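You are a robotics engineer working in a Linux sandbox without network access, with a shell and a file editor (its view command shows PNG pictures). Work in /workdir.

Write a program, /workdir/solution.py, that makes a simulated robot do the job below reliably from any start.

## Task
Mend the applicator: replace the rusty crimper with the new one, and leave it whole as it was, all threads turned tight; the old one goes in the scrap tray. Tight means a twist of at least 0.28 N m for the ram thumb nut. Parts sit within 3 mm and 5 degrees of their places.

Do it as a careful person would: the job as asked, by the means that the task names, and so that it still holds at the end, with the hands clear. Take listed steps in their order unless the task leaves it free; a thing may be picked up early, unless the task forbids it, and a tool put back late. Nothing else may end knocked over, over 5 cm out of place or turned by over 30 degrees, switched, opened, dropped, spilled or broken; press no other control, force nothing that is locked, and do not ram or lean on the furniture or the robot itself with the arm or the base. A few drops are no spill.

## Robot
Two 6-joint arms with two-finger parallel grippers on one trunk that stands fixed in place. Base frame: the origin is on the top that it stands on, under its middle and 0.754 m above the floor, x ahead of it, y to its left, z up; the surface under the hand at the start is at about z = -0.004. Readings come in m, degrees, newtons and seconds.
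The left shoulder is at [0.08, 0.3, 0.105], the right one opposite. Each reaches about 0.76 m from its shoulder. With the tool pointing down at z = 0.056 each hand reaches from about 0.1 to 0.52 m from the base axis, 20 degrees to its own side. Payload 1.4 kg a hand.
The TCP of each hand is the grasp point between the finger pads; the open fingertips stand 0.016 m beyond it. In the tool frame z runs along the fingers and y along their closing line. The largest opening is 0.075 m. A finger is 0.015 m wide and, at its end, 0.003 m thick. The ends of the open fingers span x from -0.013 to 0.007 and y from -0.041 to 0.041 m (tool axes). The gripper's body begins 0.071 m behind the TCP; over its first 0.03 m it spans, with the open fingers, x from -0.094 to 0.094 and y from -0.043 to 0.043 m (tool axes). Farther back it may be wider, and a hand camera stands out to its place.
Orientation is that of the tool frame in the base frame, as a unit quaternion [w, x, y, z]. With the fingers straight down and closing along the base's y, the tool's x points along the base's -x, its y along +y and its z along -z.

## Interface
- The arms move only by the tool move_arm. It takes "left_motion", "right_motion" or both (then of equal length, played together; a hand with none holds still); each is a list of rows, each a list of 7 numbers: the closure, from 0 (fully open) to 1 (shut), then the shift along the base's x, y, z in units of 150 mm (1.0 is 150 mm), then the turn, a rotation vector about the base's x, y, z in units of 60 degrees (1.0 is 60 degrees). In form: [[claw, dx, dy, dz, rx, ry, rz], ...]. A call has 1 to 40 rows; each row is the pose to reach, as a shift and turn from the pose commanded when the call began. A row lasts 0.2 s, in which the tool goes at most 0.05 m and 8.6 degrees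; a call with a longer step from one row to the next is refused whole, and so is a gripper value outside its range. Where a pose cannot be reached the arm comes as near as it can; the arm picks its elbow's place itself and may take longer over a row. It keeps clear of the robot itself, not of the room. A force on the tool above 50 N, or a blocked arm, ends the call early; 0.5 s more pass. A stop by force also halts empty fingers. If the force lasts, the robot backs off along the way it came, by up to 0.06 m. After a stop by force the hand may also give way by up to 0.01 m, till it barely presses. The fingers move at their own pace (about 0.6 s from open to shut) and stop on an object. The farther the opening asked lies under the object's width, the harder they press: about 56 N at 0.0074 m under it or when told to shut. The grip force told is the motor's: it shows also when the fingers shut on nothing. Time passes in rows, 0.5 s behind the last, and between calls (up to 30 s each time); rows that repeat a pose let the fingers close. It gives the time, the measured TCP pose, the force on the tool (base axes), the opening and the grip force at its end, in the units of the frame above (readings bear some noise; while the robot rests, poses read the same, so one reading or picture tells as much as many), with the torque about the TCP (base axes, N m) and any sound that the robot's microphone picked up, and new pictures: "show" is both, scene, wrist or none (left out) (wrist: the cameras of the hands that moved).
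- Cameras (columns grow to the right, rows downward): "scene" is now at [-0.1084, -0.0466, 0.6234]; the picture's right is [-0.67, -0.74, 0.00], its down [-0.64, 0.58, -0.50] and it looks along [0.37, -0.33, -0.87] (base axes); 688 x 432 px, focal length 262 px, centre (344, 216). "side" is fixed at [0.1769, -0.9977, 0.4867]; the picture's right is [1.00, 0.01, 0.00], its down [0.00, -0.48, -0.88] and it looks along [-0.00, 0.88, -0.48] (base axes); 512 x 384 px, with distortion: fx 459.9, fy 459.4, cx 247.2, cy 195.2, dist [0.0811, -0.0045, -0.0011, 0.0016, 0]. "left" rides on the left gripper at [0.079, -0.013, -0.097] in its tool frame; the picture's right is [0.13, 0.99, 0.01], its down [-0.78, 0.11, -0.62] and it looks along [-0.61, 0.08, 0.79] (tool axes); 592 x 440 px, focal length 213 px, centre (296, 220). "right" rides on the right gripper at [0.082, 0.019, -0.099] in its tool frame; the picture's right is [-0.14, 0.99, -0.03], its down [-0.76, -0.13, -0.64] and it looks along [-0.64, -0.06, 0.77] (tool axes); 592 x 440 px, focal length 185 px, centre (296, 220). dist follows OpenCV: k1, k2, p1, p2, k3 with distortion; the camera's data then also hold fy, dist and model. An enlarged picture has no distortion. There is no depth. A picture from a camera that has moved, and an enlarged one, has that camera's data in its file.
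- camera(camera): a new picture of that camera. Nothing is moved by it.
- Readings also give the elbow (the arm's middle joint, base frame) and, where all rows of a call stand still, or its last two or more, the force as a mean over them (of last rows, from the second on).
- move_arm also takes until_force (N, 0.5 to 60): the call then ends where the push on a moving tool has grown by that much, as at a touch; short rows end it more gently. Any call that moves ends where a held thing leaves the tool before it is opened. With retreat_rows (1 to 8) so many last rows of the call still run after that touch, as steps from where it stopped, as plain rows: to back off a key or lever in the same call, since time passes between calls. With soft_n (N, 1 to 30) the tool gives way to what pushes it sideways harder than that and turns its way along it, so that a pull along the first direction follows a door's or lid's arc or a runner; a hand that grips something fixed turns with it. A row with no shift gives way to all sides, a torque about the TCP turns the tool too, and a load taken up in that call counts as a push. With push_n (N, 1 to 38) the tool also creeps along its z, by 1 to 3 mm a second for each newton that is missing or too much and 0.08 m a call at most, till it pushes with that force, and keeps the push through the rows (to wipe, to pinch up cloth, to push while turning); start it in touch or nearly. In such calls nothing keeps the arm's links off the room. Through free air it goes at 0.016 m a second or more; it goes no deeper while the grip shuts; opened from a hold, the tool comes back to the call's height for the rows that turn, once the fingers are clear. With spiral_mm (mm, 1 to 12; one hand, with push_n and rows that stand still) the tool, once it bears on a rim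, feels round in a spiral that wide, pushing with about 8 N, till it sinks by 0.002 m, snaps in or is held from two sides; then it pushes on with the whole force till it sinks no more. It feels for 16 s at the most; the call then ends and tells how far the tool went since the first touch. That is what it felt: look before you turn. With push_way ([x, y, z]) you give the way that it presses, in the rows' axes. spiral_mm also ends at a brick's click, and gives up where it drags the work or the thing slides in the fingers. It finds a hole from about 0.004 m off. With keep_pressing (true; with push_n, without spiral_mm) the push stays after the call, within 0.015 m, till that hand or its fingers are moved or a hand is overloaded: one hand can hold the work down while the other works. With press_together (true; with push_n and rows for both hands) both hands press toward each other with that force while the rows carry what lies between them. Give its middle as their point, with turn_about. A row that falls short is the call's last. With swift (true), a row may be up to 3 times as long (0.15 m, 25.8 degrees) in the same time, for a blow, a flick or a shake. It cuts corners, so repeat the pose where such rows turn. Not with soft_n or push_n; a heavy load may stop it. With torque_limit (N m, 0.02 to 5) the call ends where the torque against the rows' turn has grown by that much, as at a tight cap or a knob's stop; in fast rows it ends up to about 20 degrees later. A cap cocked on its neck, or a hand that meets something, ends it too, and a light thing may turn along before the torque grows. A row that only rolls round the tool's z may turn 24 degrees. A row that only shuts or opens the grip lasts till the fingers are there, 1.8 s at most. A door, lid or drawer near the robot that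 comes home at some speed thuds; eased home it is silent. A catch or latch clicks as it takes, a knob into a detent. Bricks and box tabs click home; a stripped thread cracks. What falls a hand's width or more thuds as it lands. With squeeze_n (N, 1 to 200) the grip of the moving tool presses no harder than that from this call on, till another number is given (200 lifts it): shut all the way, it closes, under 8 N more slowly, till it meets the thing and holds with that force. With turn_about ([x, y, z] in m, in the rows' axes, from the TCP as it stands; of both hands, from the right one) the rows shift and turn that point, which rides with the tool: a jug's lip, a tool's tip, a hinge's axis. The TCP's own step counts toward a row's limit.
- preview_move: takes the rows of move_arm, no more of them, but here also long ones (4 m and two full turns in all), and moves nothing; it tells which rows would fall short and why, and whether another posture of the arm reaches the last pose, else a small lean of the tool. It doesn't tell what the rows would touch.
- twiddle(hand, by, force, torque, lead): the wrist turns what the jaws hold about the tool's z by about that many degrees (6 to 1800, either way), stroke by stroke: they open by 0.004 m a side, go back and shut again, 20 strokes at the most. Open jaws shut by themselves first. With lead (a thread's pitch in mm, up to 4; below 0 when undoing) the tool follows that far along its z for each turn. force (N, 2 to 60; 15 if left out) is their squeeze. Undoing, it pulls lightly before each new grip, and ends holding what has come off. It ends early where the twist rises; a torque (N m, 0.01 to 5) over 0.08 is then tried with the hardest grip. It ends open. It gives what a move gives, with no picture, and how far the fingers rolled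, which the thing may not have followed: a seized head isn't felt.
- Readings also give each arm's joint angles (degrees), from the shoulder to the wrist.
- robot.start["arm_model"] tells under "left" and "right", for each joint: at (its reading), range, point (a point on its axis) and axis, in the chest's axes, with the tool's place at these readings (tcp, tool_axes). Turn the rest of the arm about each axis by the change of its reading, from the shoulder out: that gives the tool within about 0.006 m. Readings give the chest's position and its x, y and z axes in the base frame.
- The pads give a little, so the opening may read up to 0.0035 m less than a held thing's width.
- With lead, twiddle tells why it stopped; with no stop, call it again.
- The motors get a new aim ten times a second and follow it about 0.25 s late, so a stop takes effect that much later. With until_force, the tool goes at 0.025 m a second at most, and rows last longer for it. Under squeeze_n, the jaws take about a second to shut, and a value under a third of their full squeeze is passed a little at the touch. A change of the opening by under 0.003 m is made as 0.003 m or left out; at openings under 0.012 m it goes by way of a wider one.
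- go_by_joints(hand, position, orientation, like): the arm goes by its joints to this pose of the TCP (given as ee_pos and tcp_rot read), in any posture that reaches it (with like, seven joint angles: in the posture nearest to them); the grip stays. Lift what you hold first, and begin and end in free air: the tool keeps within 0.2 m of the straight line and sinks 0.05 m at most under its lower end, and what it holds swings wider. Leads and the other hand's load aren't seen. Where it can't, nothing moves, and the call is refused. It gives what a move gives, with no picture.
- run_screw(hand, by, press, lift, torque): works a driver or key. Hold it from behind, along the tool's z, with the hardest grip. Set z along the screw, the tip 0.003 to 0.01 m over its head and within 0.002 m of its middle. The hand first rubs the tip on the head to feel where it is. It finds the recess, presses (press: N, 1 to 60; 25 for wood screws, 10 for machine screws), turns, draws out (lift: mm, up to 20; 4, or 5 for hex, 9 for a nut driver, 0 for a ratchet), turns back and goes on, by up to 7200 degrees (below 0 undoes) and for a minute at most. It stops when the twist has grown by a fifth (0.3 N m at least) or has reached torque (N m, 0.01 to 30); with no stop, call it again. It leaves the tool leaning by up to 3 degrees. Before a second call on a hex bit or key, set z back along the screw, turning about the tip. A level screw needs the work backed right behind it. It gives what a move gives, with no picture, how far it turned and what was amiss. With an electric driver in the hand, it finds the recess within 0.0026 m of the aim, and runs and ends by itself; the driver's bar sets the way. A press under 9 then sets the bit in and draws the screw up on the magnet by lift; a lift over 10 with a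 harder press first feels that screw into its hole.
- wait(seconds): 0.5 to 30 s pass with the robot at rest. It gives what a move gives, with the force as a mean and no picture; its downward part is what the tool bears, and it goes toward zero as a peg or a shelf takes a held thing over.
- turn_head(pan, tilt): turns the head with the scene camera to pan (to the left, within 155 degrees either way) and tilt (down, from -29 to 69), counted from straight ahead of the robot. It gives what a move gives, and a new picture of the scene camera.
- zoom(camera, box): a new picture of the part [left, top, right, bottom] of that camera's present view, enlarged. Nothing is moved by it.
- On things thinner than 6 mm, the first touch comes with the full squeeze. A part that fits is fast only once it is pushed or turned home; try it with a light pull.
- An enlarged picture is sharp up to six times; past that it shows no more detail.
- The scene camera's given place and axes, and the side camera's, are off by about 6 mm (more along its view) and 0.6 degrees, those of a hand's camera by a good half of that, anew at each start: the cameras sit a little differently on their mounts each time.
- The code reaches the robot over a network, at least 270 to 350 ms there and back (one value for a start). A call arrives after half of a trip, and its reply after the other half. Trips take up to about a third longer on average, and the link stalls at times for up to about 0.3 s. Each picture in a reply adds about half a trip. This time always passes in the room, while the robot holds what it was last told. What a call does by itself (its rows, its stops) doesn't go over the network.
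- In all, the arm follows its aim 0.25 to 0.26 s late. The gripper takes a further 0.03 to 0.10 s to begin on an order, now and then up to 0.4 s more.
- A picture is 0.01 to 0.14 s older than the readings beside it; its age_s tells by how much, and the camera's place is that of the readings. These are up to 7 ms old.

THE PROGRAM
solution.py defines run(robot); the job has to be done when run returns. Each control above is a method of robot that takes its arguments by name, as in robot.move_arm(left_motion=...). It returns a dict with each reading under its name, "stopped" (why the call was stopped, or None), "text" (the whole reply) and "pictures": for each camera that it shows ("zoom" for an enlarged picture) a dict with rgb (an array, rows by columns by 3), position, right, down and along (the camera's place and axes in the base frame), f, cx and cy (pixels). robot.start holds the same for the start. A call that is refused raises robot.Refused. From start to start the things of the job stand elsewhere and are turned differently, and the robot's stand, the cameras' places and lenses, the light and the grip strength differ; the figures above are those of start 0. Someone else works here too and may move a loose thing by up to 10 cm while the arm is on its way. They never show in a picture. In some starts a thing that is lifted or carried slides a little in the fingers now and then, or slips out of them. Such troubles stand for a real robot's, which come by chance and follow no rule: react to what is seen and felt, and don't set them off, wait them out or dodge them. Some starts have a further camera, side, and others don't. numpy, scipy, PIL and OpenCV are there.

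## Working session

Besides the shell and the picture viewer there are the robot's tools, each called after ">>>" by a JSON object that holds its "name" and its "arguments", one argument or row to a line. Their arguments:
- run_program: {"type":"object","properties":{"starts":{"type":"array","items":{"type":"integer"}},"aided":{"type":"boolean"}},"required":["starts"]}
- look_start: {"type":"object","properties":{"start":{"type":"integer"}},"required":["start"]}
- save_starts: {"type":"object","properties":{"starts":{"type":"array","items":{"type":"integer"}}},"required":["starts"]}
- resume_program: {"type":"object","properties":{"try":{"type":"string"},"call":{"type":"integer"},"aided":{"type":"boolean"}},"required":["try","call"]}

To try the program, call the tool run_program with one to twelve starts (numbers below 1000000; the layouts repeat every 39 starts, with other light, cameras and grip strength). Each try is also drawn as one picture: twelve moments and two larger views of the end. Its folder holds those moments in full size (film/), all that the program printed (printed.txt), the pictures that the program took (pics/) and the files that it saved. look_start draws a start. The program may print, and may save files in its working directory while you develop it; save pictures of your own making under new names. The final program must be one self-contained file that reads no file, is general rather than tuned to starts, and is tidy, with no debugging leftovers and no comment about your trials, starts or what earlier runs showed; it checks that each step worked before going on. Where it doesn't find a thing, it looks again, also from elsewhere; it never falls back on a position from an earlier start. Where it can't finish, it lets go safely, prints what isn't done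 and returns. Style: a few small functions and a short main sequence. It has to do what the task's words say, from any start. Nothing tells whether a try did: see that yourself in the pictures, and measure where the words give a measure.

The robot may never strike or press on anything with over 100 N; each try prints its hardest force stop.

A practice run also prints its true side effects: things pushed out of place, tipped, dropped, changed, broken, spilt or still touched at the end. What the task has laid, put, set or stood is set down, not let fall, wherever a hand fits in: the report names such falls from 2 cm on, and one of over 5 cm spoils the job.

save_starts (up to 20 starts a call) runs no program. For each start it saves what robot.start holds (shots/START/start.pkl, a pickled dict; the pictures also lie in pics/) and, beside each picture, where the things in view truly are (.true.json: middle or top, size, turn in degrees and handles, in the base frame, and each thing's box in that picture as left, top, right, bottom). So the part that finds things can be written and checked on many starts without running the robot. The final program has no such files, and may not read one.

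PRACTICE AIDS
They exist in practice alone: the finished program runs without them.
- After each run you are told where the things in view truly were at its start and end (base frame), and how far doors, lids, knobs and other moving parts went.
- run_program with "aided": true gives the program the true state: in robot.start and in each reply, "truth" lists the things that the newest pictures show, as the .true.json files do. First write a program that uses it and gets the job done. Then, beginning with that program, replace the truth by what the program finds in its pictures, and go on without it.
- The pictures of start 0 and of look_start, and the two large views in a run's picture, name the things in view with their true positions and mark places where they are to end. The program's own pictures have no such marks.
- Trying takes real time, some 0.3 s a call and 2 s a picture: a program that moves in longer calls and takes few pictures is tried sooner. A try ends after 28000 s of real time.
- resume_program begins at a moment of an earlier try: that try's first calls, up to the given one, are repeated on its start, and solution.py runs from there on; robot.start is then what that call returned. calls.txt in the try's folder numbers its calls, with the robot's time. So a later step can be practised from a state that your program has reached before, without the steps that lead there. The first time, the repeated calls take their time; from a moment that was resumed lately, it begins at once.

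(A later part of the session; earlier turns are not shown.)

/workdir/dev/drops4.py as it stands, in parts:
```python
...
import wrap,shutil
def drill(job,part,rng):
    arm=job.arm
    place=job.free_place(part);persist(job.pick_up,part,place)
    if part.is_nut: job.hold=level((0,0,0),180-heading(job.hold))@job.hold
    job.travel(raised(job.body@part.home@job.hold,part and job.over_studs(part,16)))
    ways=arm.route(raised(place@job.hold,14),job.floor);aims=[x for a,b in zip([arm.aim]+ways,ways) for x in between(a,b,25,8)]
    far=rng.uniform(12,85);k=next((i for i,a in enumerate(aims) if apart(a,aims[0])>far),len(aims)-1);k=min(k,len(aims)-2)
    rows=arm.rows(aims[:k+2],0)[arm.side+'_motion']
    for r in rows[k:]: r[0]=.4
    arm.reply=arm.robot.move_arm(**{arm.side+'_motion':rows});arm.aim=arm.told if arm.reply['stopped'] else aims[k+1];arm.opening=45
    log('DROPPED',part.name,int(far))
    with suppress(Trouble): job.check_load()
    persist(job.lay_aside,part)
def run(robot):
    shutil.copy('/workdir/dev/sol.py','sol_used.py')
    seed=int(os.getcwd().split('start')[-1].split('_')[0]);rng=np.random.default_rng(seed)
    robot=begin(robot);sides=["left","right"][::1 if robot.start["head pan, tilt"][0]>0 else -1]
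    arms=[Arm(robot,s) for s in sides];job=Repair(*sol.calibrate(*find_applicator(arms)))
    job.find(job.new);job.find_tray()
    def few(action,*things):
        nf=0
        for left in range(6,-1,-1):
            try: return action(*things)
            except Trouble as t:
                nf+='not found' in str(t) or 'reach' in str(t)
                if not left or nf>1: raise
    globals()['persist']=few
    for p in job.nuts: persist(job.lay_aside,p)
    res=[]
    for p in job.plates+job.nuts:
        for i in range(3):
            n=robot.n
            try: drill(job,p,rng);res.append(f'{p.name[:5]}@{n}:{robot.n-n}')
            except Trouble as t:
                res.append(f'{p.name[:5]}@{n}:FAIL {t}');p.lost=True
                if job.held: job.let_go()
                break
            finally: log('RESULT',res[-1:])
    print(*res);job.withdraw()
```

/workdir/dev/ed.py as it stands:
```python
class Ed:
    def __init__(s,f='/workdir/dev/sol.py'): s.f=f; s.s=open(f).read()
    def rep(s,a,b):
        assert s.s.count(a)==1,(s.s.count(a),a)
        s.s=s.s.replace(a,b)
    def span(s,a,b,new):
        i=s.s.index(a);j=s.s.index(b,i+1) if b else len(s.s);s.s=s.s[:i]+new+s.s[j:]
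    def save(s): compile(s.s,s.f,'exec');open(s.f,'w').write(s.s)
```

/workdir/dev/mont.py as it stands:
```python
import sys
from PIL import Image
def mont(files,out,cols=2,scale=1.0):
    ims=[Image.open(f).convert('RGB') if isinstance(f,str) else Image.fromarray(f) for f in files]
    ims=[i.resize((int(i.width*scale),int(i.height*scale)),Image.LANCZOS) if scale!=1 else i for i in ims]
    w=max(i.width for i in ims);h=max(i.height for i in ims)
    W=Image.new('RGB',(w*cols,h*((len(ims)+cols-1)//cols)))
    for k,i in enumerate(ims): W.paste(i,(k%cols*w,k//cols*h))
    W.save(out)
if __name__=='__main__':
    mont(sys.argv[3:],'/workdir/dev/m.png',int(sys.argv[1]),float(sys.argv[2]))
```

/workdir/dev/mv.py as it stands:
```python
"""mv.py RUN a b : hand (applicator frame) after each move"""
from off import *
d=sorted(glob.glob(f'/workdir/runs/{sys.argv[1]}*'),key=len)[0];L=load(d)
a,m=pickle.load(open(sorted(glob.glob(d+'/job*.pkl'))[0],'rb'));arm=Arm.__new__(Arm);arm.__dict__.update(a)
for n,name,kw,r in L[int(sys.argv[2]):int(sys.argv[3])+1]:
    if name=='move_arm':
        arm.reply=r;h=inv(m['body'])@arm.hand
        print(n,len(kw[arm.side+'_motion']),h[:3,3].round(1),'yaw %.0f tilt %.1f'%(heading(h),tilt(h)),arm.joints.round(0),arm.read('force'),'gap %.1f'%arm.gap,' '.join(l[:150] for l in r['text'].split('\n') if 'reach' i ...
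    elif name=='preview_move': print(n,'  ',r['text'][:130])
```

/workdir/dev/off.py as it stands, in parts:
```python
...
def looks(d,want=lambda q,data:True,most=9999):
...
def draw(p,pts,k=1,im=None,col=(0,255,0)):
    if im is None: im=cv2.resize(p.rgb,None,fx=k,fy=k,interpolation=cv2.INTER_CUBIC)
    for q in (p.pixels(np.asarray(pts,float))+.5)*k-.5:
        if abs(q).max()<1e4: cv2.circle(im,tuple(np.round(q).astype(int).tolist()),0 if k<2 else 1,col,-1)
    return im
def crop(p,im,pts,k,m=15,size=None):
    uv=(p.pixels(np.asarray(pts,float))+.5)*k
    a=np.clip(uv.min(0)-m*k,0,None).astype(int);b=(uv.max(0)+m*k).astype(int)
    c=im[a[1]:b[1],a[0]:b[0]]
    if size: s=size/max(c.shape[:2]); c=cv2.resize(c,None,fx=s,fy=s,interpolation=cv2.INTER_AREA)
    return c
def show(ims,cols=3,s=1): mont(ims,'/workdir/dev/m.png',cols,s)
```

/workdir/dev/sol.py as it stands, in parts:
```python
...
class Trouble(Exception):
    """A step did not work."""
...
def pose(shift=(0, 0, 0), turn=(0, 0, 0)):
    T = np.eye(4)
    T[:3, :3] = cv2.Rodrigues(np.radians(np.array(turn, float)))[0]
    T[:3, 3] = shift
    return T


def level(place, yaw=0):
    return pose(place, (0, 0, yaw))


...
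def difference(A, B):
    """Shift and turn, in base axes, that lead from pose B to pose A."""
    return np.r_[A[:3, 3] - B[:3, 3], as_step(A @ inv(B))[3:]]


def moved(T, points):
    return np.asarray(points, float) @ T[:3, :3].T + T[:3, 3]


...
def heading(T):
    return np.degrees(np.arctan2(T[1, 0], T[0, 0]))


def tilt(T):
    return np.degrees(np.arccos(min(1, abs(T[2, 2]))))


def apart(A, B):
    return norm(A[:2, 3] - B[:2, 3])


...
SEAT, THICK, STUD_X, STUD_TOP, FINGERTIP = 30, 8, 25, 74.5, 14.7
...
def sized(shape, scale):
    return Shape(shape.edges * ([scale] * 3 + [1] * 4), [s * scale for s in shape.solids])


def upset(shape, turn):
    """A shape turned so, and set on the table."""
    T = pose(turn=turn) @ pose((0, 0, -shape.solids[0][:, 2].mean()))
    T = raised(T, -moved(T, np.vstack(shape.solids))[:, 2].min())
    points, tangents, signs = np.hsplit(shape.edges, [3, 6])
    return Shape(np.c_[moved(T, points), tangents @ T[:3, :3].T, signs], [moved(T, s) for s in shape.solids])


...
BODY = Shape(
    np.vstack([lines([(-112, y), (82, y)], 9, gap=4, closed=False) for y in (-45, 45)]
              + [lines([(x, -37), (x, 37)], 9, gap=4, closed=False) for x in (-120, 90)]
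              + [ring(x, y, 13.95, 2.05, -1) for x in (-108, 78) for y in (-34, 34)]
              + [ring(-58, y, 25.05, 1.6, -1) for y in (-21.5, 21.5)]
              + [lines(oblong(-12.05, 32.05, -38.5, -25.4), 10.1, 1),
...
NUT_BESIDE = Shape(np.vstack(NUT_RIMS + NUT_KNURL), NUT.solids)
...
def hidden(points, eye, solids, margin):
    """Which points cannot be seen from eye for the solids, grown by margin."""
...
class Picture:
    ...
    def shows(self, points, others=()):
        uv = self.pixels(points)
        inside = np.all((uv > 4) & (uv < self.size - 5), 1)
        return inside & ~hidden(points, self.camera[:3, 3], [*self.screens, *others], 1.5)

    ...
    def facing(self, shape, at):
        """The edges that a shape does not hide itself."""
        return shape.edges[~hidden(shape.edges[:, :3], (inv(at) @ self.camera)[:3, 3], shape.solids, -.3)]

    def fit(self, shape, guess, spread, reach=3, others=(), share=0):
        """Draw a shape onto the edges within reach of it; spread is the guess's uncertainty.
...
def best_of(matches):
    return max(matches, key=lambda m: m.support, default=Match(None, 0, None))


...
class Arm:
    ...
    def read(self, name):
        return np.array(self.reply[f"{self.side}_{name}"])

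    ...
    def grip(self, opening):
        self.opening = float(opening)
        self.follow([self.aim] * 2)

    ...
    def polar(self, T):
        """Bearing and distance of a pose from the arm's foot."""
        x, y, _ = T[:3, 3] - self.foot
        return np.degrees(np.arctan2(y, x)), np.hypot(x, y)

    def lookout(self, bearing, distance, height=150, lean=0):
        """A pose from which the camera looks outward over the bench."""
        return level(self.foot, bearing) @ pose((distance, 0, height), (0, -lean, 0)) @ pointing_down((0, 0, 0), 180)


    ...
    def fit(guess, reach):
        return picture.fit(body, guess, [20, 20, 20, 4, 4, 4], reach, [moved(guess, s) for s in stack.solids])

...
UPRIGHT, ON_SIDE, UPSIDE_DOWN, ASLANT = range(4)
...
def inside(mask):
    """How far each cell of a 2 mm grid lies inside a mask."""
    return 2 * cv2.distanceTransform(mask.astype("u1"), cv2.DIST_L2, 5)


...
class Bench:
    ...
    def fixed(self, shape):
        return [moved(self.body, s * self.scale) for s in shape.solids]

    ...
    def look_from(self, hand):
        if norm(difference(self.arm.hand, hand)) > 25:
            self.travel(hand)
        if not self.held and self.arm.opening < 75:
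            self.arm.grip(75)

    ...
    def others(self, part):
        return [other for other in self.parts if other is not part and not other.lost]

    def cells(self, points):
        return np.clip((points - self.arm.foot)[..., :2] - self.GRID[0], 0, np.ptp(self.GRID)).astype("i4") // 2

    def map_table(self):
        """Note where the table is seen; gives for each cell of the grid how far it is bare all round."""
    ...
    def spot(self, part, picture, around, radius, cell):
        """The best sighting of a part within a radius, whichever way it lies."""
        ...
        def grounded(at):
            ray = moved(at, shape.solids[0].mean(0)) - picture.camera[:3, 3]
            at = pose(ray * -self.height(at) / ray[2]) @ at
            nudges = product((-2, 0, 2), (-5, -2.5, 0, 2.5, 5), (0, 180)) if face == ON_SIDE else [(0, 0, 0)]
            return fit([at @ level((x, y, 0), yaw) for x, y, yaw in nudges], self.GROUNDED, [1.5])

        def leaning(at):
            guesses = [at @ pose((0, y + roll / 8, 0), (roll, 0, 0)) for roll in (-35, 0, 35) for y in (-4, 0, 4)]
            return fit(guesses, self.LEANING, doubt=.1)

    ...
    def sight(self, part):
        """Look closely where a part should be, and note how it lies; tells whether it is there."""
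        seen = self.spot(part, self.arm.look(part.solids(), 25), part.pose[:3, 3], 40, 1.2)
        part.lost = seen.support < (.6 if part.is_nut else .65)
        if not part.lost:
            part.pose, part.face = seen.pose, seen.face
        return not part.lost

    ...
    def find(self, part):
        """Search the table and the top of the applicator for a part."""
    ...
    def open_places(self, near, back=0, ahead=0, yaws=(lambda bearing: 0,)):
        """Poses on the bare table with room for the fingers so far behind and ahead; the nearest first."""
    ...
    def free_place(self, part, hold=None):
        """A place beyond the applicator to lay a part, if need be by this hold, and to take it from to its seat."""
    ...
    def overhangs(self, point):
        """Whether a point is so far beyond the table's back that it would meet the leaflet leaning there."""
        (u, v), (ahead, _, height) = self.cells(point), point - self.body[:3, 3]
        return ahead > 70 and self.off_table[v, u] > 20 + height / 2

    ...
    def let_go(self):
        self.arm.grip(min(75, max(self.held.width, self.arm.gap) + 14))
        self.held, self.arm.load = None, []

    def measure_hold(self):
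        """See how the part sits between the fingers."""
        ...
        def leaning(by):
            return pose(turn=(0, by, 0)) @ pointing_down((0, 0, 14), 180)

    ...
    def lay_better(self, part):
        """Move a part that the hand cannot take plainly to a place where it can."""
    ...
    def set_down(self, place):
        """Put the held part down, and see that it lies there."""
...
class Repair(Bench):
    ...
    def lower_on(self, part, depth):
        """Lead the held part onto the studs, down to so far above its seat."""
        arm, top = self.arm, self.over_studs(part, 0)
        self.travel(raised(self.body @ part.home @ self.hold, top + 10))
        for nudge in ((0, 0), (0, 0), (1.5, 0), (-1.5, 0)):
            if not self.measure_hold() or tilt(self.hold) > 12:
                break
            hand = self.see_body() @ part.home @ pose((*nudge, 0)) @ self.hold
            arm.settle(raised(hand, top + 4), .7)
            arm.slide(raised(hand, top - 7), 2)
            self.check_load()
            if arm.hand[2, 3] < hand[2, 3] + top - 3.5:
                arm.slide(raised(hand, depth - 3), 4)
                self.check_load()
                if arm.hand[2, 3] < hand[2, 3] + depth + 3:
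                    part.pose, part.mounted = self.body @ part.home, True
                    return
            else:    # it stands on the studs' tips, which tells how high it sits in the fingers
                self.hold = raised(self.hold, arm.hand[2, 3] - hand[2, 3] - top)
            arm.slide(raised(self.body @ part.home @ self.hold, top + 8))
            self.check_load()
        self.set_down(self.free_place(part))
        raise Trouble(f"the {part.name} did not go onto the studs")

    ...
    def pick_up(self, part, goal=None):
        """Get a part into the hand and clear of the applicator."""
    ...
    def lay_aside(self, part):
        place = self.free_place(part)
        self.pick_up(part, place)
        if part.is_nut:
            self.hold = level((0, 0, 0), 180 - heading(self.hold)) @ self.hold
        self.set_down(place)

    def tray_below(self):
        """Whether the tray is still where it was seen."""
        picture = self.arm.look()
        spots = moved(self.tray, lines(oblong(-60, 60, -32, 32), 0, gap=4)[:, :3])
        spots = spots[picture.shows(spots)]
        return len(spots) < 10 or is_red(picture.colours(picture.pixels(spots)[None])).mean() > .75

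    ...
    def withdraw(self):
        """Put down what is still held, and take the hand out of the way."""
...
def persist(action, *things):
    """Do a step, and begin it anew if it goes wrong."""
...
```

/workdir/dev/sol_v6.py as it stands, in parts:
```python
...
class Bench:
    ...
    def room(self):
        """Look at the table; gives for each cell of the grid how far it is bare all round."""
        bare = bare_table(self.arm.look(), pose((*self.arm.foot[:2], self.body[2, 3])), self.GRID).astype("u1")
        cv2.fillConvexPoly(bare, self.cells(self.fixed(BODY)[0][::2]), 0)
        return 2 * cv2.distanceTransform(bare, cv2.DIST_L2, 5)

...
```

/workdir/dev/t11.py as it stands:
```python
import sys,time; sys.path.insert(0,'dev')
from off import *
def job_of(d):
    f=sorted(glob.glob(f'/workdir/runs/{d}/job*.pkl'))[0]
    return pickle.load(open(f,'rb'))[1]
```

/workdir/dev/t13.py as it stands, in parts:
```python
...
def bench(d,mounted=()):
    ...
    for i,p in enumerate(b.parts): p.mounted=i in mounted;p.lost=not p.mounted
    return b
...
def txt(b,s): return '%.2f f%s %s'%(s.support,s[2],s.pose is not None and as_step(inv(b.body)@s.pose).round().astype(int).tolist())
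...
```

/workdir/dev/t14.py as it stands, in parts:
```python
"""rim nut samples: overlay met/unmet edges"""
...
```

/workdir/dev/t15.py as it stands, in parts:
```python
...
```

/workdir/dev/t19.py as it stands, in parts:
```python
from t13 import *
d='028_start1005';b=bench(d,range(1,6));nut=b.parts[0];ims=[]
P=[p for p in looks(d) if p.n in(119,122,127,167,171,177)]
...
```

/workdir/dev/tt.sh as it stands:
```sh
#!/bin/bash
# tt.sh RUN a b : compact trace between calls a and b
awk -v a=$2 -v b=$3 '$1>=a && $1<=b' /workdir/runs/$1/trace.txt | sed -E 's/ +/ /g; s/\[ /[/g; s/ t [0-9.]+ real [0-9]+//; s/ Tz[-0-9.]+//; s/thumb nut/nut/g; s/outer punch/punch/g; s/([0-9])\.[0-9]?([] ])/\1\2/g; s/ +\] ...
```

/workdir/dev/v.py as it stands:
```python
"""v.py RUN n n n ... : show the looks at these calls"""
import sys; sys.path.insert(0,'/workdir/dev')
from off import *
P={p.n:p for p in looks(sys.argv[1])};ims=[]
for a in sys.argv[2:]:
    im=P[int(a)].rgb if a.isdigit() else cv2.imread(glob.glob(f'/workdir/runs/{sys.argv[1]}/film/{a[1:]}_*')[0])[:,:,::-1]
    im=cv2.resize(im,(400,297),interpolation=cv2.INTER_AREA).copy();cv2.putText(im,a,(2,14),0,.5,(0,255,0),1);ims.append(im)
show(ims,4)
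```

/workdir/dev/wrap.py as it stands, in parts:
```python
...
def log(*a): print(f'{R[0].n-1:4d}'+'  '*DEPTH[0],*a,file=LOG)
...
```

```bash
cd /workdir; F='r72\|confirm\|> find\|free_place\|settle\|!! [fl]\|> [fl]\|r40'; dev/tt.sh 029_start1012 171 470 | grep -v "$F" | cut -c1-100| head -36; grep -n "stopped" runs/029_start1012/trace.txt | cut -c1-150 | head -5
```

```text
 178 choose_hold clamp plate [0 0 16] yaw 0 tilt 0.0
 182 close_on clamp plate gap -0 [0 -0 16] yaw 0 tilt 0.2
 183 slide [-0 -0 -1 0 0 0] F[-0 0 -3] gap27.4
 185 DROPPED clamp plate 34
 201 choose_hold clamp plate [0 0 16] yaw 0 tilt 0.0
 212 close_on clamp plate gap -1 [-0 -1 21] yaw -0 tilt 0.4
 212 > set_down
 217 RESULT ['clamp@171:47']
 225 choose_hold clamp plate [0 0 16] yaw 0 tilt 0.0
 234 close_on clamp plate gap -0 [0 -0 16] yaw -0 tilt 0.3
 236 DROPPED clamp plate 68
 252 choose_hold clamp plate [0 0 16] yaw 0 tilt 0.0
 267 choose_hold clamp plate [0 0 16] yaw 0 tilt 0.0
 282 choose_hold clamp plate [0 0 16] yaw 0 tilt 0.0
 297 choose_hold clamp plate [0 0 16] yaw 0 tilt 0.0
 312 choose_hold clamp plate [0 0 16] yaw 0 tilt 0.0
 321 follow stopped in row 2 (right hand): the force on the tool passed its limit at 50 N (the readi
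 323 close_on clamp plate gap -0 [1 -2 16] yaw -0 tilt 0.6
 323 > set_down
 328 RESULT ['clamp@218:111']
 335 choose_hold clamp plate None
 336 choose_hold clamp plate [0 0 16] yaw 0 tilt 0.0
 355 close_on clamp plate gap -0 [0 -0 16] yaw 0 tilt 0.0
 355 > set_down
 361 choose_hold clamp plate None
 362 choose_hold clamp plate [0 0 16] yaw 0 tilt 0.0
 377 close_on clamp plate gap -0 [0 -0 17] yaw 0 tilt 0.3
 377 > set_down
 383 choose_hold clamp plate None
 384 choose_hold clamp plate [0 0 16] yaw 0 tilt 0.0
 398 close_on clamp plate gap -0 [0 -0 16] yaw -0 tilt 0.4
 398 > set_down
 404 choose_hold clamp plate None
 405 choose_hold clamp plate [0 0 16] yaw 0 tilt 0.0
 422 choose_hold clamp plate None
 423 choose_hold clamp plate [0 0 16] yaw 0 tilt 0.0
156: 321     follow  stopped in row 2 (right hand): the force on the tool passed its limit at 50 N (the readings are from after the stop); the command
405: 775     follow  stopped in row 2 (right hand): the held thing left the tool; the commanded pose is now the measured one
```

```bash
cd /workdir; dev/tt.sh 029_start1012 236 328 | grep "r40\|settle\|slide" | cut -c1-100| head -24; cd dev; python mv.py 029_start1012 259 261 | cut -c1-100;  python mv.py 029_start1012 318 323 | cut -c1-100; python v.py 029_start1012 $(cd ..; dev/tt.sh 029_start1012 236 328 | grep r40 | awk '{print $1}' | sed -n '1p;3p;6p;15p')
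```

```text
 248 spot clamp plate r40 1.00 face 0 [-16 82 0 -0 -0 -0]
 250 spot clamp plate r40 1.00 face 0 [-14 83 -0 -0 0 -0]
 254 spot clamp plate r40 1.00 face 0 [-16 81 0 -0 0 -0]
 259 !! settle the hand did not get to its place
 269 spot clamp plate r40 1.00 face 0 [-16 81 0 -0 0 -0]
 274 !! settle the hand did not get to its place
 284 spot clamp plate r40 1.00 face 0 [-16 81 0 -0 0 -0]
 289 !! settle the hand did not get to its place
 299 spot clamp plate r40 0.99 face 0 [-16 81 0 -0 0 -0]
 304 !! settle the hand did not get to its place
 314 spot clamp plate r40 1.00 face 0 [-16 81 0 -0 0 -0]
 319 settle [-1 -0 2 0 0 -0] F[-3 0 9] gap41.8
 328 spot clamp plate r40 0.99 face 0 [-188 45 0 -0 0 -0]
259 14 [-14.4  79.4  31.1] yaw -0 tilt 0.4 [  6.   4. 123.  54.  89. -82.] [-4.   1.2 10.1] gap 41.8
260    every row is in reach
261    every row is in reach
318 14 [-15.6  80.2  31.4] yaw -0 tilt 0.6 [  6.   4. 123.  53.  89. -81.] [-3.6 -0.3  7.3] gap 41.8
319 14 [-15.6  80.2  30.9] yaw -0 tilt 0.3 [  6.   4. 123.  53.  89. -82.] [-3.2  0.3  9.7] gap 41.8
320 8 [-15.1  78.3  26.7] yaw -0 tilt 0.5 [  6.   4. 124.  53.  89. -82.] [-4.8  1.3 21.3] gap 41.4 
321 2 [-14.9  78.3  17.3] yaw -0 tilt 1.0 [  6.   6. 125.  50.  89. -82.] [-0.6 -0.5 -0.3] gap 31.4 
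322 5 [-15.2  79.4  16.6] yaw -0 tilt 0.5 [  6.   6. 125.  50.  89. -82.] [-0.6  1.3  6.8] gap 31.2 
323 2 [-14.9  80.6  16.5] yaw -0 tilt 0.3 [  6.   6. 125.  50.  89. -82.] [-0.1  1.3  6.6] gap 27.4 
```

View /workdir/dev/m.png

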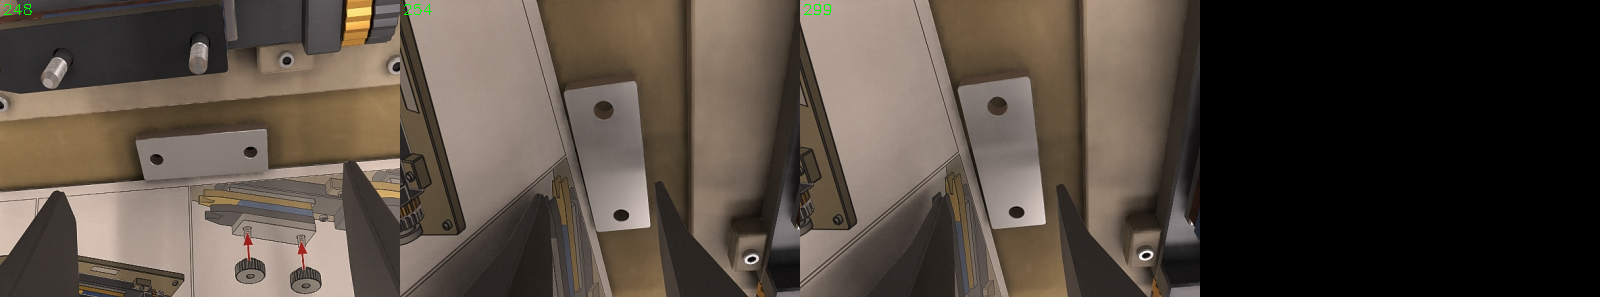

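```bash
cd /workdir/dev; cp sol.py sol_v7.py; cat > e2.py <<'E'
from ed import Ed
e=Ed()
e.rep("""        self.bare, self.table, self.off_table = np.zeros((3,""","""        self.bare, self.room, self.table, self.off_table = np.zeros((4,""")
e.rep("""            self.look_from(hand)
            self.map_table()
""","""            self.look_from(hand)
""")
e.rep("""            self.arm.grip(75)

""","""            self.arm.grip(75)
        self.map_table()

""")
e.rep('''"""Note where the table is seen; gives for each cell of the grid how far it is bare all round."""''','''"""Note for each cell of the grid how far the table is bare all round it, and how far it is off the table."""''')
e.rep("""        room = inside(self.bare)
        self.table |= room > 10
""","""        self.room = inside(self.bare)
        self.table |= self.room > 10
""")
e.rep("        return room\n","")
e.rep("""                self.tray = tray
                return
""","""                self.tray = tray
                return self.map_table()
""")
e.span("        return on_bench and not hidden(","    def spot(","""        alike = [p for p in self.others(part) if p.mounted or (p.hues, p.is_nut) == (part.hues, part.is_nut)]
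        taken = any(apart(at, p.pose) < 12 and at[2, 3] < p.pose[2, 3] + 4 for p in alike)
        return on_bench and not taken and not hidden(inner, inner[0] + [0, 0, 1], self.fixed(BODY), 0)[0]

""")
e.rep("""                    part.pose, part.face, part.mounted = seat, UPRIGHT, True
                return
""","""                    part.pose, part.face, part.mounted = seat, UPRIGHT, True
                for other in self.others(part):    # it may have knocked them aside
                    if not other.mounted and apart(other.pose, part.pose) < 70:
                        self.sight(other)
                return
""")
e.span("            room = self.map_table()\n","        raise Trouble(\"no free place","""            for yaw in yaws:
                places = np.array([level(spot[:3, 3], yaw(heading(spot))) for spot in spots])
                u, v = self.cells(np.array([moved(place, spine) for place in places])).T
                places = places[self.room[v, u].min(0) > 32]
                yield from (places[i] for i in (0, 4, 8, 14, 22, 35, 60, 100) if i < len(places))
""")
e.rep("> 20 + height / 2","> 16 + height / 2")
e.rep("hidden(np.vstack(fingers), above, solids, 0).any():","hidden(np.vstack(fingers) - [0, 0, 2.5], above, solids, 0).any():")
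e.rep("""        if any(self.overhangs(corner) for corner in moved(hand, [(-94, 0, -71), (94, 0, -71)])):
""","""        widest = [(x, 0, -71) for x in (-94, 94)] + [(0, side * (opening / 2 + 4), FINGERTIP) for side in (-1, 1)]
        if any(self.overhangs(point) for point in moved(hand, widest)):
""")
e.rep("""        part.misses += 1
        self.close_on""","""        self.close_on""")
e.rep("""        hand = part.pose @ hold
""","""        hand, part.misses = part.pose @ hold, part.misses + 1
""")
e.rep("""        places = self.open_places(nut.pose, 95, 95, [lambda bearing: bearing + 90, lambda bearing: bearing - 90])
""","""        yaws = [lambda bearing, by=by: bearing + by for by in (90, -90, 60, -60, 120, -120)]
        places = self.open_places(self.arm.lookout(self.arm.polar(nut.pose)[0], 300), 95, 95, yaws)
""")
e.span("    def lay_aside(","    def tray_below(",'''    def lay_aside(self, part):
        """Take a part off, and see that it lies clear of the studs and the tray."""
        for _ in range(6):
            if part.lost:
                self.find(part)
            if part.mounted or self.held:
                place = self.free_place(part)
                self.pick_up(part, place)
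                if part.is_nut:
                    self.hold = level((0, 0, 0), 180 - heading(self.hold)) @ self.hold
                return self.set_down(place)
            if min(apart(part.pose, self.body), apart(part.pose, self.tray)) > 70:
                return
            self.lay_better(part)
        raise Trouble(f"the {part.name} lies in the way")

''')
e.save()
E
python e2.py; awk 'length>120' sol.py; grep -n "on_bench" sol.py
```

```text
792:        on_bench = self.off_table[v, u] < 12 + part.reach / 2
795:        return on_bench and not taken and not hidden(inner, inner[0] + [0, 0, 1], self.fixed(BODY), 0)[0]
```

```bash
cd /workdir/dev; python - <<'E'
from ed import Ed
e=Ed()
e.rep("if not self.measure_hold() or tilt(self.hold) > 12:","if part.face or not self.measure_hold() or tilt(self.hold) > 12:")
e.save()
s=open('drops4.py').read()
s=s.replace("""    place=job.free_place(part);persist(job.pick_up,part,place)
""","").replace("def drill(job,part,rng):","def drill(job,part,rng,place):")
s=s.replace("    persist(job.lay_aside,part)\ndef run","    persist(job.lay_aside,part);persist(job.pick_up,part,None if part.is_nut else job.body@part.home)\n    if part.is_nut and not job.measure_hold(): log('HOLD NOT SEEN')\ndef run")
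a=s.index("    for p in job.nuts: persist");s=s[:a]+'''    res=[]
    for p in job.nuts+job.plates:
        n=robot.n
        try:
            place=job.free_place(p);persist(job.pick_up,p,place)
            for i in range(3):
                n=robot.n;drill(job,p,rng,place);res.append(f'{p.name[0]}{n}:{robot.n-n}');log('RESULT',res[-1:])
            persist(job.lay_aside,p)
        except Trouble as t:
            res.append(f'{p.name[0]}{n}:FAIL {t}');p.lost=True;log('RESULT',res[-1:])
            if job.held: job.let_go()
    print(*res);job.withdraw()
'''
open('drops4.py','w').write(s)
E
cp drops4.py ../solution.py
```

```text
(no output)
```

>>> {"name": "run_program", "arguments": {
  "starts": [1014,1015,1016,1017],
  "aided": true
}}

```text
start 1014: the program ran to its end; ended at 2521 s after 1131 calls; force stops 0; side effects: none; picture: runs/030_start1014/film.png
truly, at the start (base frame, m): crimper middle [0.174, -0.456, 0.014], turned -58.0 degrees; blue spacer middle [0.253, -0.33, 0.039], turned -84.0 degrees; outer punch middle [0.255, -0.344, 0.047], turned -84.0 degrees; clamp plate middle [0.253, -0.33, 0.055], turned -84.0 degrees; ram thumb nut middle [0.25, -0.304, 0.067], turned -84.0 degrees; ram thumb nut middle [0.256, -0.355, 0.067], turned 54.0 degrees; rusty crimper middle [0.255, -0.347, 0.03], turned -84.0 degrees; scrap tray top [0.215, -0.062, 0.0], turned -116.0 degrees; leaflet middle [0.52, -0.3, 0.129], turned -84.0 degrees; shims bin middle [0.568, 0.339, 0.056], turned -84.0 degrees; pawls bin middle [0.585, 0.178, 0.056], turned -84.0 degrees; crimper rest middle [0.167, -0.452, 0.003], turned -87.0 degrees; scrap tray middle [0.215, -0.062, 0.009], turned -116.0 degrees; guides bin middle [0.603, 0.017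, 0.056], turned -84.0 degrees; washers bin middle [0.534, 0.647, 0.056], turned -83.0 degrees; spacers bin middle [0.669, -0.592, 0.056], turned -84.0 degrees
truly, at the end (base frame, m): 
t116:FAIL the thumb nut was not found t485:61 t546:83 t629:21 c673:43 c716:60 c776:65 o865:22 o887:60 o947:45 b1018:24 b1042:57 b1099:21

start 1015: the program ran to its end; ended at 3050 s after 1564 calls; force stops 0; side effects: none; picture: runs/030_start1015/film.png
truly, at the start (base frame, m): crimper middle [0.331, -0.053, 0.012], turned 66.0 degrees; outer punch middle [0.252, 0.187, 0.047], turned -96.0 degrees; clamp plate middle [0.253, 0.201, 0.055], turned -96.0 degrees; ram thumb nut middle [0.255, 0.227, 0.068], turned -73.0 degrees; ram thumb nut middle [0.25, 0.175, 0.067], turned -96.0 degrees; rusty crimper middle [0.251, 0.184, 0.031], turned -96.0 degrees; scrap tray top [0.266, 0.465, 0.0], turned -135.0 degrees; leaflet middle [0.54, 0.169, 0.125], turned -98.0 degrees; dowels bin middle [0.59, -0.302, 0.06], turned -95.0 degrees; scrap tray middle [0.266, 0.465, 0.011], turned -135.0 degrees; anvils bin middle [0.575, -0.463, 0.06], turned -95.0 degrees; crimper rest middle [0.33, -0.061, 0.002], turned -120.0 degrees; spacers bin middle [0.606, -0.141, 0.06], turned -96.0 degrees; guides bin middle [0.666, 0.468, 0.06], turned -96.0 degrees
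truly, at the end (base frame, m): 
t90:FAIL the thumb nut was not found t419:57 t476:36 t512:27 c562:41 c603:23 c626:66 o716:22 o738:72 o810:486 b1321:26 b1347:61 b1408:145

start 1016: the program ran to its end; ended at 3414 s after 1514 calls; force stops 0; side effects: none; picture: runs/030_start1016/film.png
truly, at the start (base frame, m): crimper middle [0.302, 0.143, 0.01], turned 82.0 degrees; blue spacer middle [0.242, 0.331, 0.036], turned -92.0 degrees; outer punch middle [0.242, 0.317, 0.044], turned -92.0 degrees; clamp plate middle [0.242, 0.331, 0.052], turned -92.0 degrees; ram thumb nut middle [0.243, 0.356, 0.064], turned 61.0 degrees; ram thumb nut middle [0.242, 0.305, 0.065], turned 104.0 degrees; rusty crimper middle [0.242, 0.314, 0.028], turned -92.0 degrees; scrap tray top [0.119, 0.499, -0.003], turned -51.0 degrees; leaflet middle [0.521, 0.331, 0.121], turned -92.0 degrees; crimper rest middle [0.315, 0.13, -0.001], turned -108.0 degrees; anvils bin middle [0.607, -0.311, 0.051], turned -91.0 degrees; dowels bin middle [0.612, -0.149, 0.051], turned -91.0 degrees; scrap tray middle [0.119, 0.499, 0.007], turned -51.0 degrees; spacers bin middle [0.617, 0.013, 0.051], turned -92.0 degrees; guides bin middle [0.637, 0.624, 0.051], turned -92.0 degrees
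truly, at the end (base frame, m): crimper middle [0.302, 0.143, 0.01], turned 82.0 degrees; blue spacer middle [0.394, 0.206, -0.003], turned 89.0 degrees; outer punch middle [0.25, 0.161, -0.003], turned -91.0 degrees; clamp plate middle [0.334, 0.248, -0.003], turned -92.0 degrees; ram thumb nut middle [0.436, 0.342, 0.001], turned 33.0 degrees; ram thumb nut middle [0.339, 0.403, 0.001], turned 165.0 degrees; rusty crimper middle [0.241, 0.314, 0.028], turned -92.0 degrees; scrap tray top [0.119, 0.499, -0.003], turned -51.0 degrees; scrap tray middle [0.119, 0.499, 0.007], turned -51.0 degrees; anvils bin middle [0.607, -0.311, 0.051], turned -91.0 degrees; dowels bin middle [0.612, -0.149, 0.051], turned -91.0 degrees; leaflet middle [0.552, 0.33, 0.121], turned -91.0 degrees; crimper rest middle [0.315, 0.13, -0.001], turned -108.0 degrees; spacers bin middle [0.617, 0.013, 0.051], turned -92.0 degrees
t97:98 t195:103 t298:FAIL the thumb nut was not found t745:42 t787:21 t808:23 c859:24 c883:45 c928:122 o1075:56 o1131:25 o1156:113 b1297:59 b1356:124 b1480:23

start 1017: the program ran to its end; ended at 2348 s after 1112 calls; force stops 0; side effects: none; picture: runs/030_start1017/film.png
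truly, at the start (base frame, m): crimper middle [0.344, -0.505, 0.017], turned -63.0 degrees; blue spacer middle [0.292, -0.285, 0.042], turned -86.0 degrees; outer punch middle [0.293, -0.299, 0.05], turned -86.0 degrees; clamp plate middle [0.292, -0.285, 0.058], turned -86.0 degrees; ram thumb nut middle [0.29, -0.259, 0.072], turned -145.0 degrees; ram thumb nut middle [0.293, -0.31, 0.07], turned -86.0 degrees; rusty crimper middle [0.293, -0.302, 0.034], turned -86.0 degrees; scrap tray top [0.183, -0.058, 0.003], turned -61.0 degrees; leaflet middle [0.537, -0.275, 0.128], turned -88.0 degrees; crimper rest middle [0.342, -0.501, 0.006], turned -63.0 degrees; shims bin middle [0.636, 0.369, 0.064], turned -86.0 degrees; pawls bin middle [0.646, 0.207, 0.064], turned -87.0 degrees; scrap tray middle [0.183, -0.058, 0.012], turned -61.0 degrees; guides bin middle [0.657, 0.045, 0.064], turned -87.0 degrees; spacers bin middle [0.695, -0.565, 0.064], turned -87.0 degrees
truly, at the end (base frame, m): crimper middle [0.346, -0.508, 0.017], turned -65.0 degrees; blue spacer middle [0.333, -0.276, 0.022], turned -5.0 degrees; outer punch middle [0.257, -0.454, 0.003], turned -86.0 degrees; clamp plate middle [0.388, -0.395, 0.003], turned -86.0 degrees; ram thumb nut middle [0.414, -0.251, 0.007], turned 35.0 degrees; ram thumb nut middle [0.405, -0.202, 0.007], turned -135.0 degrees; rusty crimper middle [0.293, -0.302, 0.034], turned -86.0 degrees; scrap tray top [0.183, -0.058, 0.003], turned -61.0 degrees; scrap tray middle [0.183, -0.058, 0.012], turned -61.0 degrees; shims bin middle [0.636, 0.369, 0.064], turned -86.0 degrees; pawls bin middle [0.646, 0.207, 0.064], turned -87.0 degrees; guides bin middle [0.657, 0.045, 0.064], turned -87.0 degrees; leaflet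 middle [0.554, -0.273, 0.128], turned -85.0 degrees; crimper rest middle [0.342, -0.501, 0.006], turned -63.0 degrees
t105:75 t180:23 t203:53 t312:110 t422:22 t444:78 c545:89 c634:126 c760:22 o806:24 o830:64 o894:23 b941:22 b963:FAIL the blue spacer was not found
```

```bash
cd /workdir; for a in "1014 116" "1015 90" "1016 298" "1017 963"; do set -- $a; echo == $1; dev/tt.sh 030_start$1 $2 $(($2+14)) | grep "DROP\|spot" | uniq | sed 's/spot nut//' | head -9; done; cd dev; python - <<'E'
from off import *
ims=[]
for d,n in(('1014',116),('1015',90),('1016',298),('1017',963)):
    P=looks('030_start'+d,lambda q,c:q['n']>n,2);ims+=[p.rgb for p in P]
show(ims,4,.75)
E
```

```text
== 1014
 117 DROPPED nut 43
 123  r72 0.51 face 3 [-24 174 5 0 -0 -139]
 123  r72 0.78 face 3 [130 163 1 0 -0 -121]
 123  r72 0.51 face 0 [68 32 18 3 15 -0]
 123  r72 0.57 face 0 [59 24 54 0 0 0]
 123  r72 0.59 face 0 [57 22 61 -0 0 0]
 124  r40 0.66 face 3 [126 163 1 -0 -0 -70]
 127  r40 0.52 face 3 [129 163 1 -0 -0 -85]
 130  r40 0.45 face 0 [90 160 1 -0 -0 -70]
== 1015
 91 DROPPED nut 38
 97  r72 1.00 face 0 [12 31 9 0 0 0]
 97  r72 1.00 face 0 [12 31 9 -0 0 0]
 97  r72 0.88 face 0 [6 23 28 -3 10 0]
 97  r72 0.53 face 3 [-71 -6 56 -0 -0 -14]
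 98  r40 0.97 face 0 [12 31 9 0 0 0]
 101  r40 0.00 face None None
 104  r40 0.00 face None None
== 1016
 300 DROPPED nut 37
 306  r72 0.56 face 2 [-122 3 1 -0 -0 0]
 306  r72 0.52 face 2 [-71 197 1 -0 0 0]
 306  r72 0.68 face 1 [6 -36 9 0 -0 90]
 306  r72 0.56 face 1 [-20 206 1 -0 0 -168]
 306  r72 0.56 face 0 [76 29 9 -0 0 0]
 306  r72 0.68 face 1 [6 -36 9 0 -0 90]
 306  r72 0.70 face 2 [-62 -10 68 14 -18 -5]
 307  r40 0.48 face 3 [-56 -14 71 -0 -0 -26]
== 1017
 964 DROPPED blue spacer 35
 970 spot blue spacer r72 0.90 face 0 [-4 45 9 -25 20 81]
 970 spot blue spacer r72 0.70 face 0 [-9 26 24 0 -0 84]
 971 spot blue spacer r40 0.72 face 0 [-6 39 19 -22 20 81]
 974 spot blue spacer r40 0.41 face 0 [-33 27 14 -0 -0 11]
 977 spot blue spacer r40 0.39 face 0 [6 13 14 28 49 157]
```

View /workdir/dev/m.png

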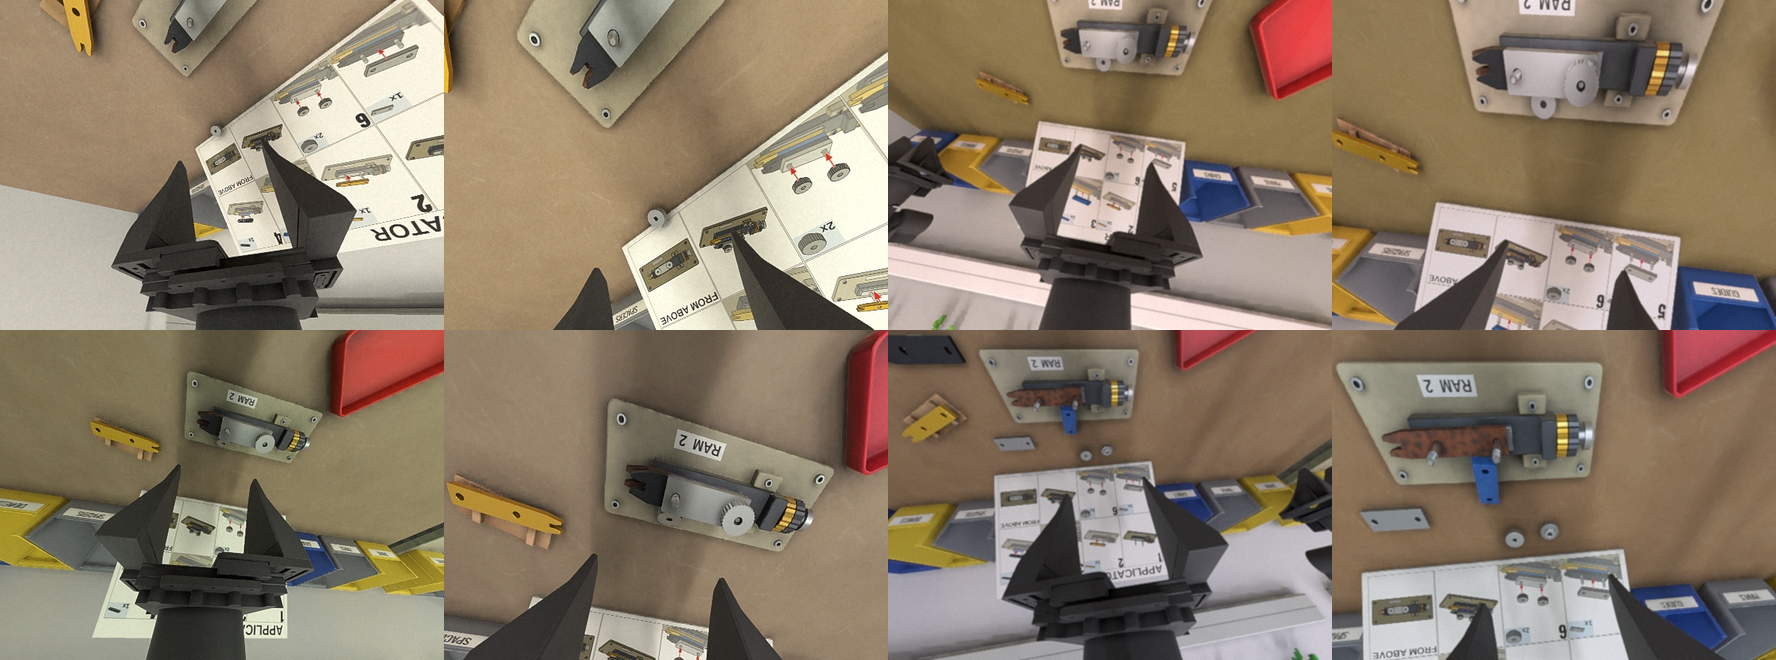

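```bash
cd /workdir/dev; cat > e3.py <<'E'
from ed import Ed
e=Ed()
e.rep("    def lookouts(self, near):",'''    def close_ups(self, at):
        """Poses from which the camera looks down on a place, from its right and from its left."""
        bearing, distance = self.arm.polar(at)
        hand = self.arm.lookout(bearing, np.clip(distance, 160, 290), self.body[2, 3] + 130)
        return [hand @ level((0, 0, 0), roll) for roll in (90, -90)]

    def lookouts(self, near):''')
e.rep("for bearing in (-90, -45, 0, 45, 90)]\n","for bearing in (-90, -45, 0, 45, 90)] + self.close_ups(self.beyond)\n")
e.rep("for hand in [hand for hand in self.lookouts(first) if apart(hand, self.arm.hand) > 40][:2]:","hands = self.close_ups(first) + self.lookouts(first)\n        for hand in [hand for hand in hands if norm(difference(hand, self.arm.hand)) > 60][:3]:")
e.span("            guesses = [at @ pose((0, y + roll / 8, 0)","            return fit(guesses, self.LEANING","""            tips = [(0, 0), (-35, 0), (35, 0), (0, -20), (0, 20)]
            guesses = [at @ pose((0, y + roll / 8, 0), (roll, pitch, 0)) for roll, pitch in tips for y in (-4, 0, 4)]
""")
e.rep("""            if seen.support < .35:
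                continue
""","""            if face == part.face and tilt(part.pose) > 5 and norm(around - part.pose[:3, 3]) < 1:
                sightings.append(leaning(part.pose))
            if seen.support < .35:
                continue
            if face == ASLANT:
                sightings.append(leaning(grounded(seen.pose).pose))
""")
e.save()
E
cp sol.py sol_v8.py; python e3.py; sed -n '/def spot(self/,/def sight/p' sol.py | tail -26; cat > t23.py <<'E'
from t13 import *
d='030_start1014';b=bench(d,range(1,6));ims=[]
at=moved(b.body,(128,163,12));sh=sized(NUT_BESIDE,b.scale)
for p in looks(d,lambda q,c:123<q['n']<140 and c['f']>400):
    if not p.shows(at[None])[0]: continue
    M=[p.fit(sh,b.body@level((128+dx,163+dy,13),yaw)@pose(turn=(0,t,0))@pose((0,0,-10)),[8,8,8,15,15,.1],3,(),.45) for yaw in range(-130,-49,20) for t in(30,45,60,75,90) for dx in(-3,0,3) for dy in (-3,0,3)]
    m=best_of(M);T=inv(b.body)@m.pose
    print(p.n,int(p.f),round(m.support,2),moved(T,(0,0,10)).round(),'tilt',round(tilt(T)),'dir',round(np.degrees(np.arctan2(T[1,2],T[0,2]))))
    pts=moved(m.pose,p.facing(sh,m.pose)[:,:3]);ims.append(crop(p,draw(p,pts,2),pts,2,25,260))
show(ims,6)
E
python t23.py
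```

```text
        def leaning(at):
            tips = [(0, 0), (-35, 0), (35, 0), (0, -20), (0, 20)]
            guesses = [at @ pose((0, y + roll / 8, 0), (roll, pitch, 0)) for roll, pitch in tips for y in (-4, 0, 4)]
            return fit(guesses, self.LEANING, doubt=.1)

        screens = self.fixed(STUDS) + [s for p in self.others(part) if p.mounted for s in p.solids()]
        sightings = []
        for face, (shape, yaws) in enumerate(zip(part.shapes, part.yaws)):
            layers = [[level(around + [0, 0, z], heading(part.pose) + yaw) for yaw in yaws] for z in (-5, 5)]
            guesses = [guess for poses in layers for guess in picture.candidates(shape, poses, radius, cell, 3)]
            seen = fit([g for g in guesses if part.has_colour(picture, moved(g, shape.solids[0]))], self.LEVEL)
            if face == part.face and tilt(part.pose) > 5 and norm(around - part.pose[:3, 3]) < 1:
                sightings.append(leaning(part.pose))
            if seen.support < .35:
                continue
            if face == ASLANT:
                sightings.append(leaning(grounded(seen.pose).pose))
            if face == ON_SIDE or part.is_nut and (self.height(seen.pose) < 4 or not self.over_base(seen.pose)):
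                sightings.append(grounded(seen.pose))
                if self.height(seen.pose) < 9 and seen.pose[2, 3] > self.body[2, 3]:
                    sightings.append(seen._replace(support=seen.support - .1))
            else:
                sightings += [seen, leaning(seen.pose)]
        return best_of(sightings)

    def sight(self, part):
124 801 0.85 [127. 164.  12.] tilt 33 dir -72
127 801 0.81 [129. 165.  11.] tilt 33 dir -70
```

View /workdir/dev/m.png

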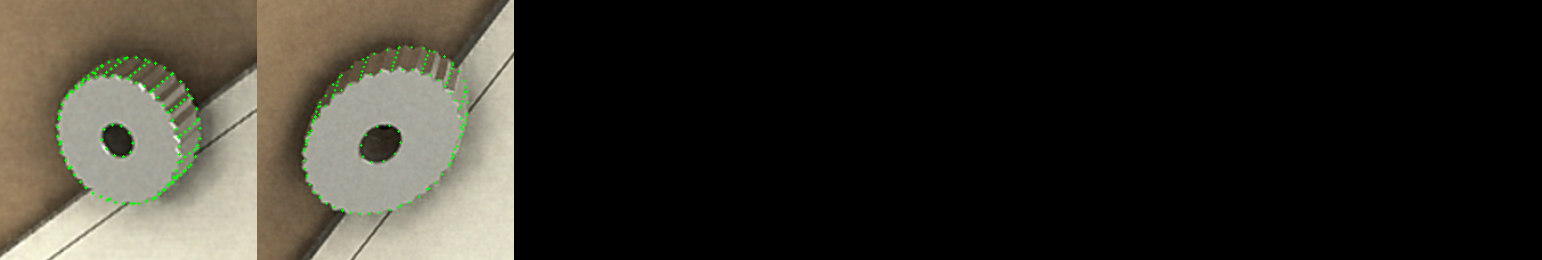

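```bash
cd /workdir/dev; python - <<'E'
from ed import Ed
e=Ed()
e.rep("""            if face == ASLANT:
                sightings.append(leaning(grounded(seen.pose).pose))
""","")
e.rep("upset(NUT_BESIDE, (0, 40, 0))","upset(NUT_BESIDE, (0, 36, 0))")
e.rep("-40 if nut.face == ASLANT","-36 if nut.face == ASLANT")
e.span("            nudges = product((-2, 0, 2)","        def leaning(at)","""            nudges = product((-2, 0, 2), (-5, -2.5, 0, 2.5, 5), (0, 180)) if len(yaws) > 1 else [(0, 0, 0)]
            spread = [8, 8, .3, .3, 5 if face == ASLANT else .3, 8]
            return fit([at @ level((x, y, 0), yaw) for x, y, yaw in nudges], spread, [1.5])

""")
e.rep("""    LEVEL, LEANING = [8, 8, 8, .3, .3, 8], [8, 8, 8, 15, 15, 8]
    GROUNDED, IN_HAND = [8, 8, .3, .3, .3, 8], [3, .7, .7, .7, 1.5, 1.5]
""","""    LEVEL, LEANING, IN_HAND = [8, 8, 8, .3, .3, 8], [8, 8, 8, 15, 15, 8], [3, .7, .7, .7, 1.5, 1.5]
""")
e.save()
E
cat > t24.py <<'E'
from t13 import *
def go(d,k,lo,hi,at,most=7):
    b=bench(d,range(k+1,6));part=b.parts[k];part.pose=b.body@pose(at);at=moved(b.body,at);out=[];t=time.time()
    for p in looks(d,lambda q,c:lo<q['n']<hi and c['f']>400):
        if not p.shows(at[None]+[[x,y,8] for x in(-10,10) for y in(-10,10)]).all() or len(out)>=most: continue
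        s=b.spot(part,p,part.pose[:3,3],40,1.2);out.append(f'{p.n} {txt(b,s)}'.replace(', ',' '))
        if s.support>.6: part.pose,part.face=s.pose,s.face
    print(d,'%.1fs each'%((time.time()-t)/len(out)),*out,sep='\n  ')
go('030_start1014',0,123,300,(128,163,1));go('028_start1005',0,120,200,(57,-39,9),14);go('030_start1017',4,970,1040,(-6,39,15))
E
python t24.py; python t15.py | head -1
```

```text
030_start1014
  0.9s each
  124 0.63 f3 [126 164 1 0 0 -107]
  127 0.71 f3 [129 162 1 -2 -2 -77]
  157 0.76 f3 [129 161 1 -3 -3 -71]
  160 0.67 f3 [122 159 9 0 0 -123]
  174 0.69 f3 [112 162 1 -4 -3 -108]
  177 0.66 f3 [116 166 1 2 2 -101]
  194 0.55 f3 [118 166 1 6 3 -116]
028_start1005
  0.8s each
  121 0.67 f3 [57 -39 9 -3 1 150]
  122 0.69 f3 [58 -39 9 -6 2 148]
  123 0.69 f3 [57 -39 9 -3 1 148]
  126 0.71 f3 [58 -39 9 -7 2 148]
  127 0.70 f3 [57 -39 9 -3 1 148]
  128 0.70 f3 [57 -39 9 -3 1 148]
  131 0.67 f3 [58 -39 9 -6 2 147]
  132 0.66 f3 [58 -39 9 -6 2 147]
  133 0.70 f3 [57 -39 9 -3 1 148]
  169 0.78 f3 [57 -38 9 -6 2 149]
  171 0.73 f3 [57 -38 9 -5 1 149]
  185 0.66 f3 [57 -38 9 -1 0 148]
030_start1017
  0.3s each
  971 0.52 f0 [-8 29 20 0 0 -94]
  974 0.45 f0 [11 16 23 -44 15 -8]
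  977 0.00 fNone False
  978 0.43 f0 [-11 40 8 0 0 67]
  981 0.74 f0 [-6 40 18 -24 19 79]
  990 0.70 f0 [-6 38 20 -26 23 82]
  1002 0.50 f0 [-5 38 22 -25 19 79]
91 good 71 t 67.73137640953064
```

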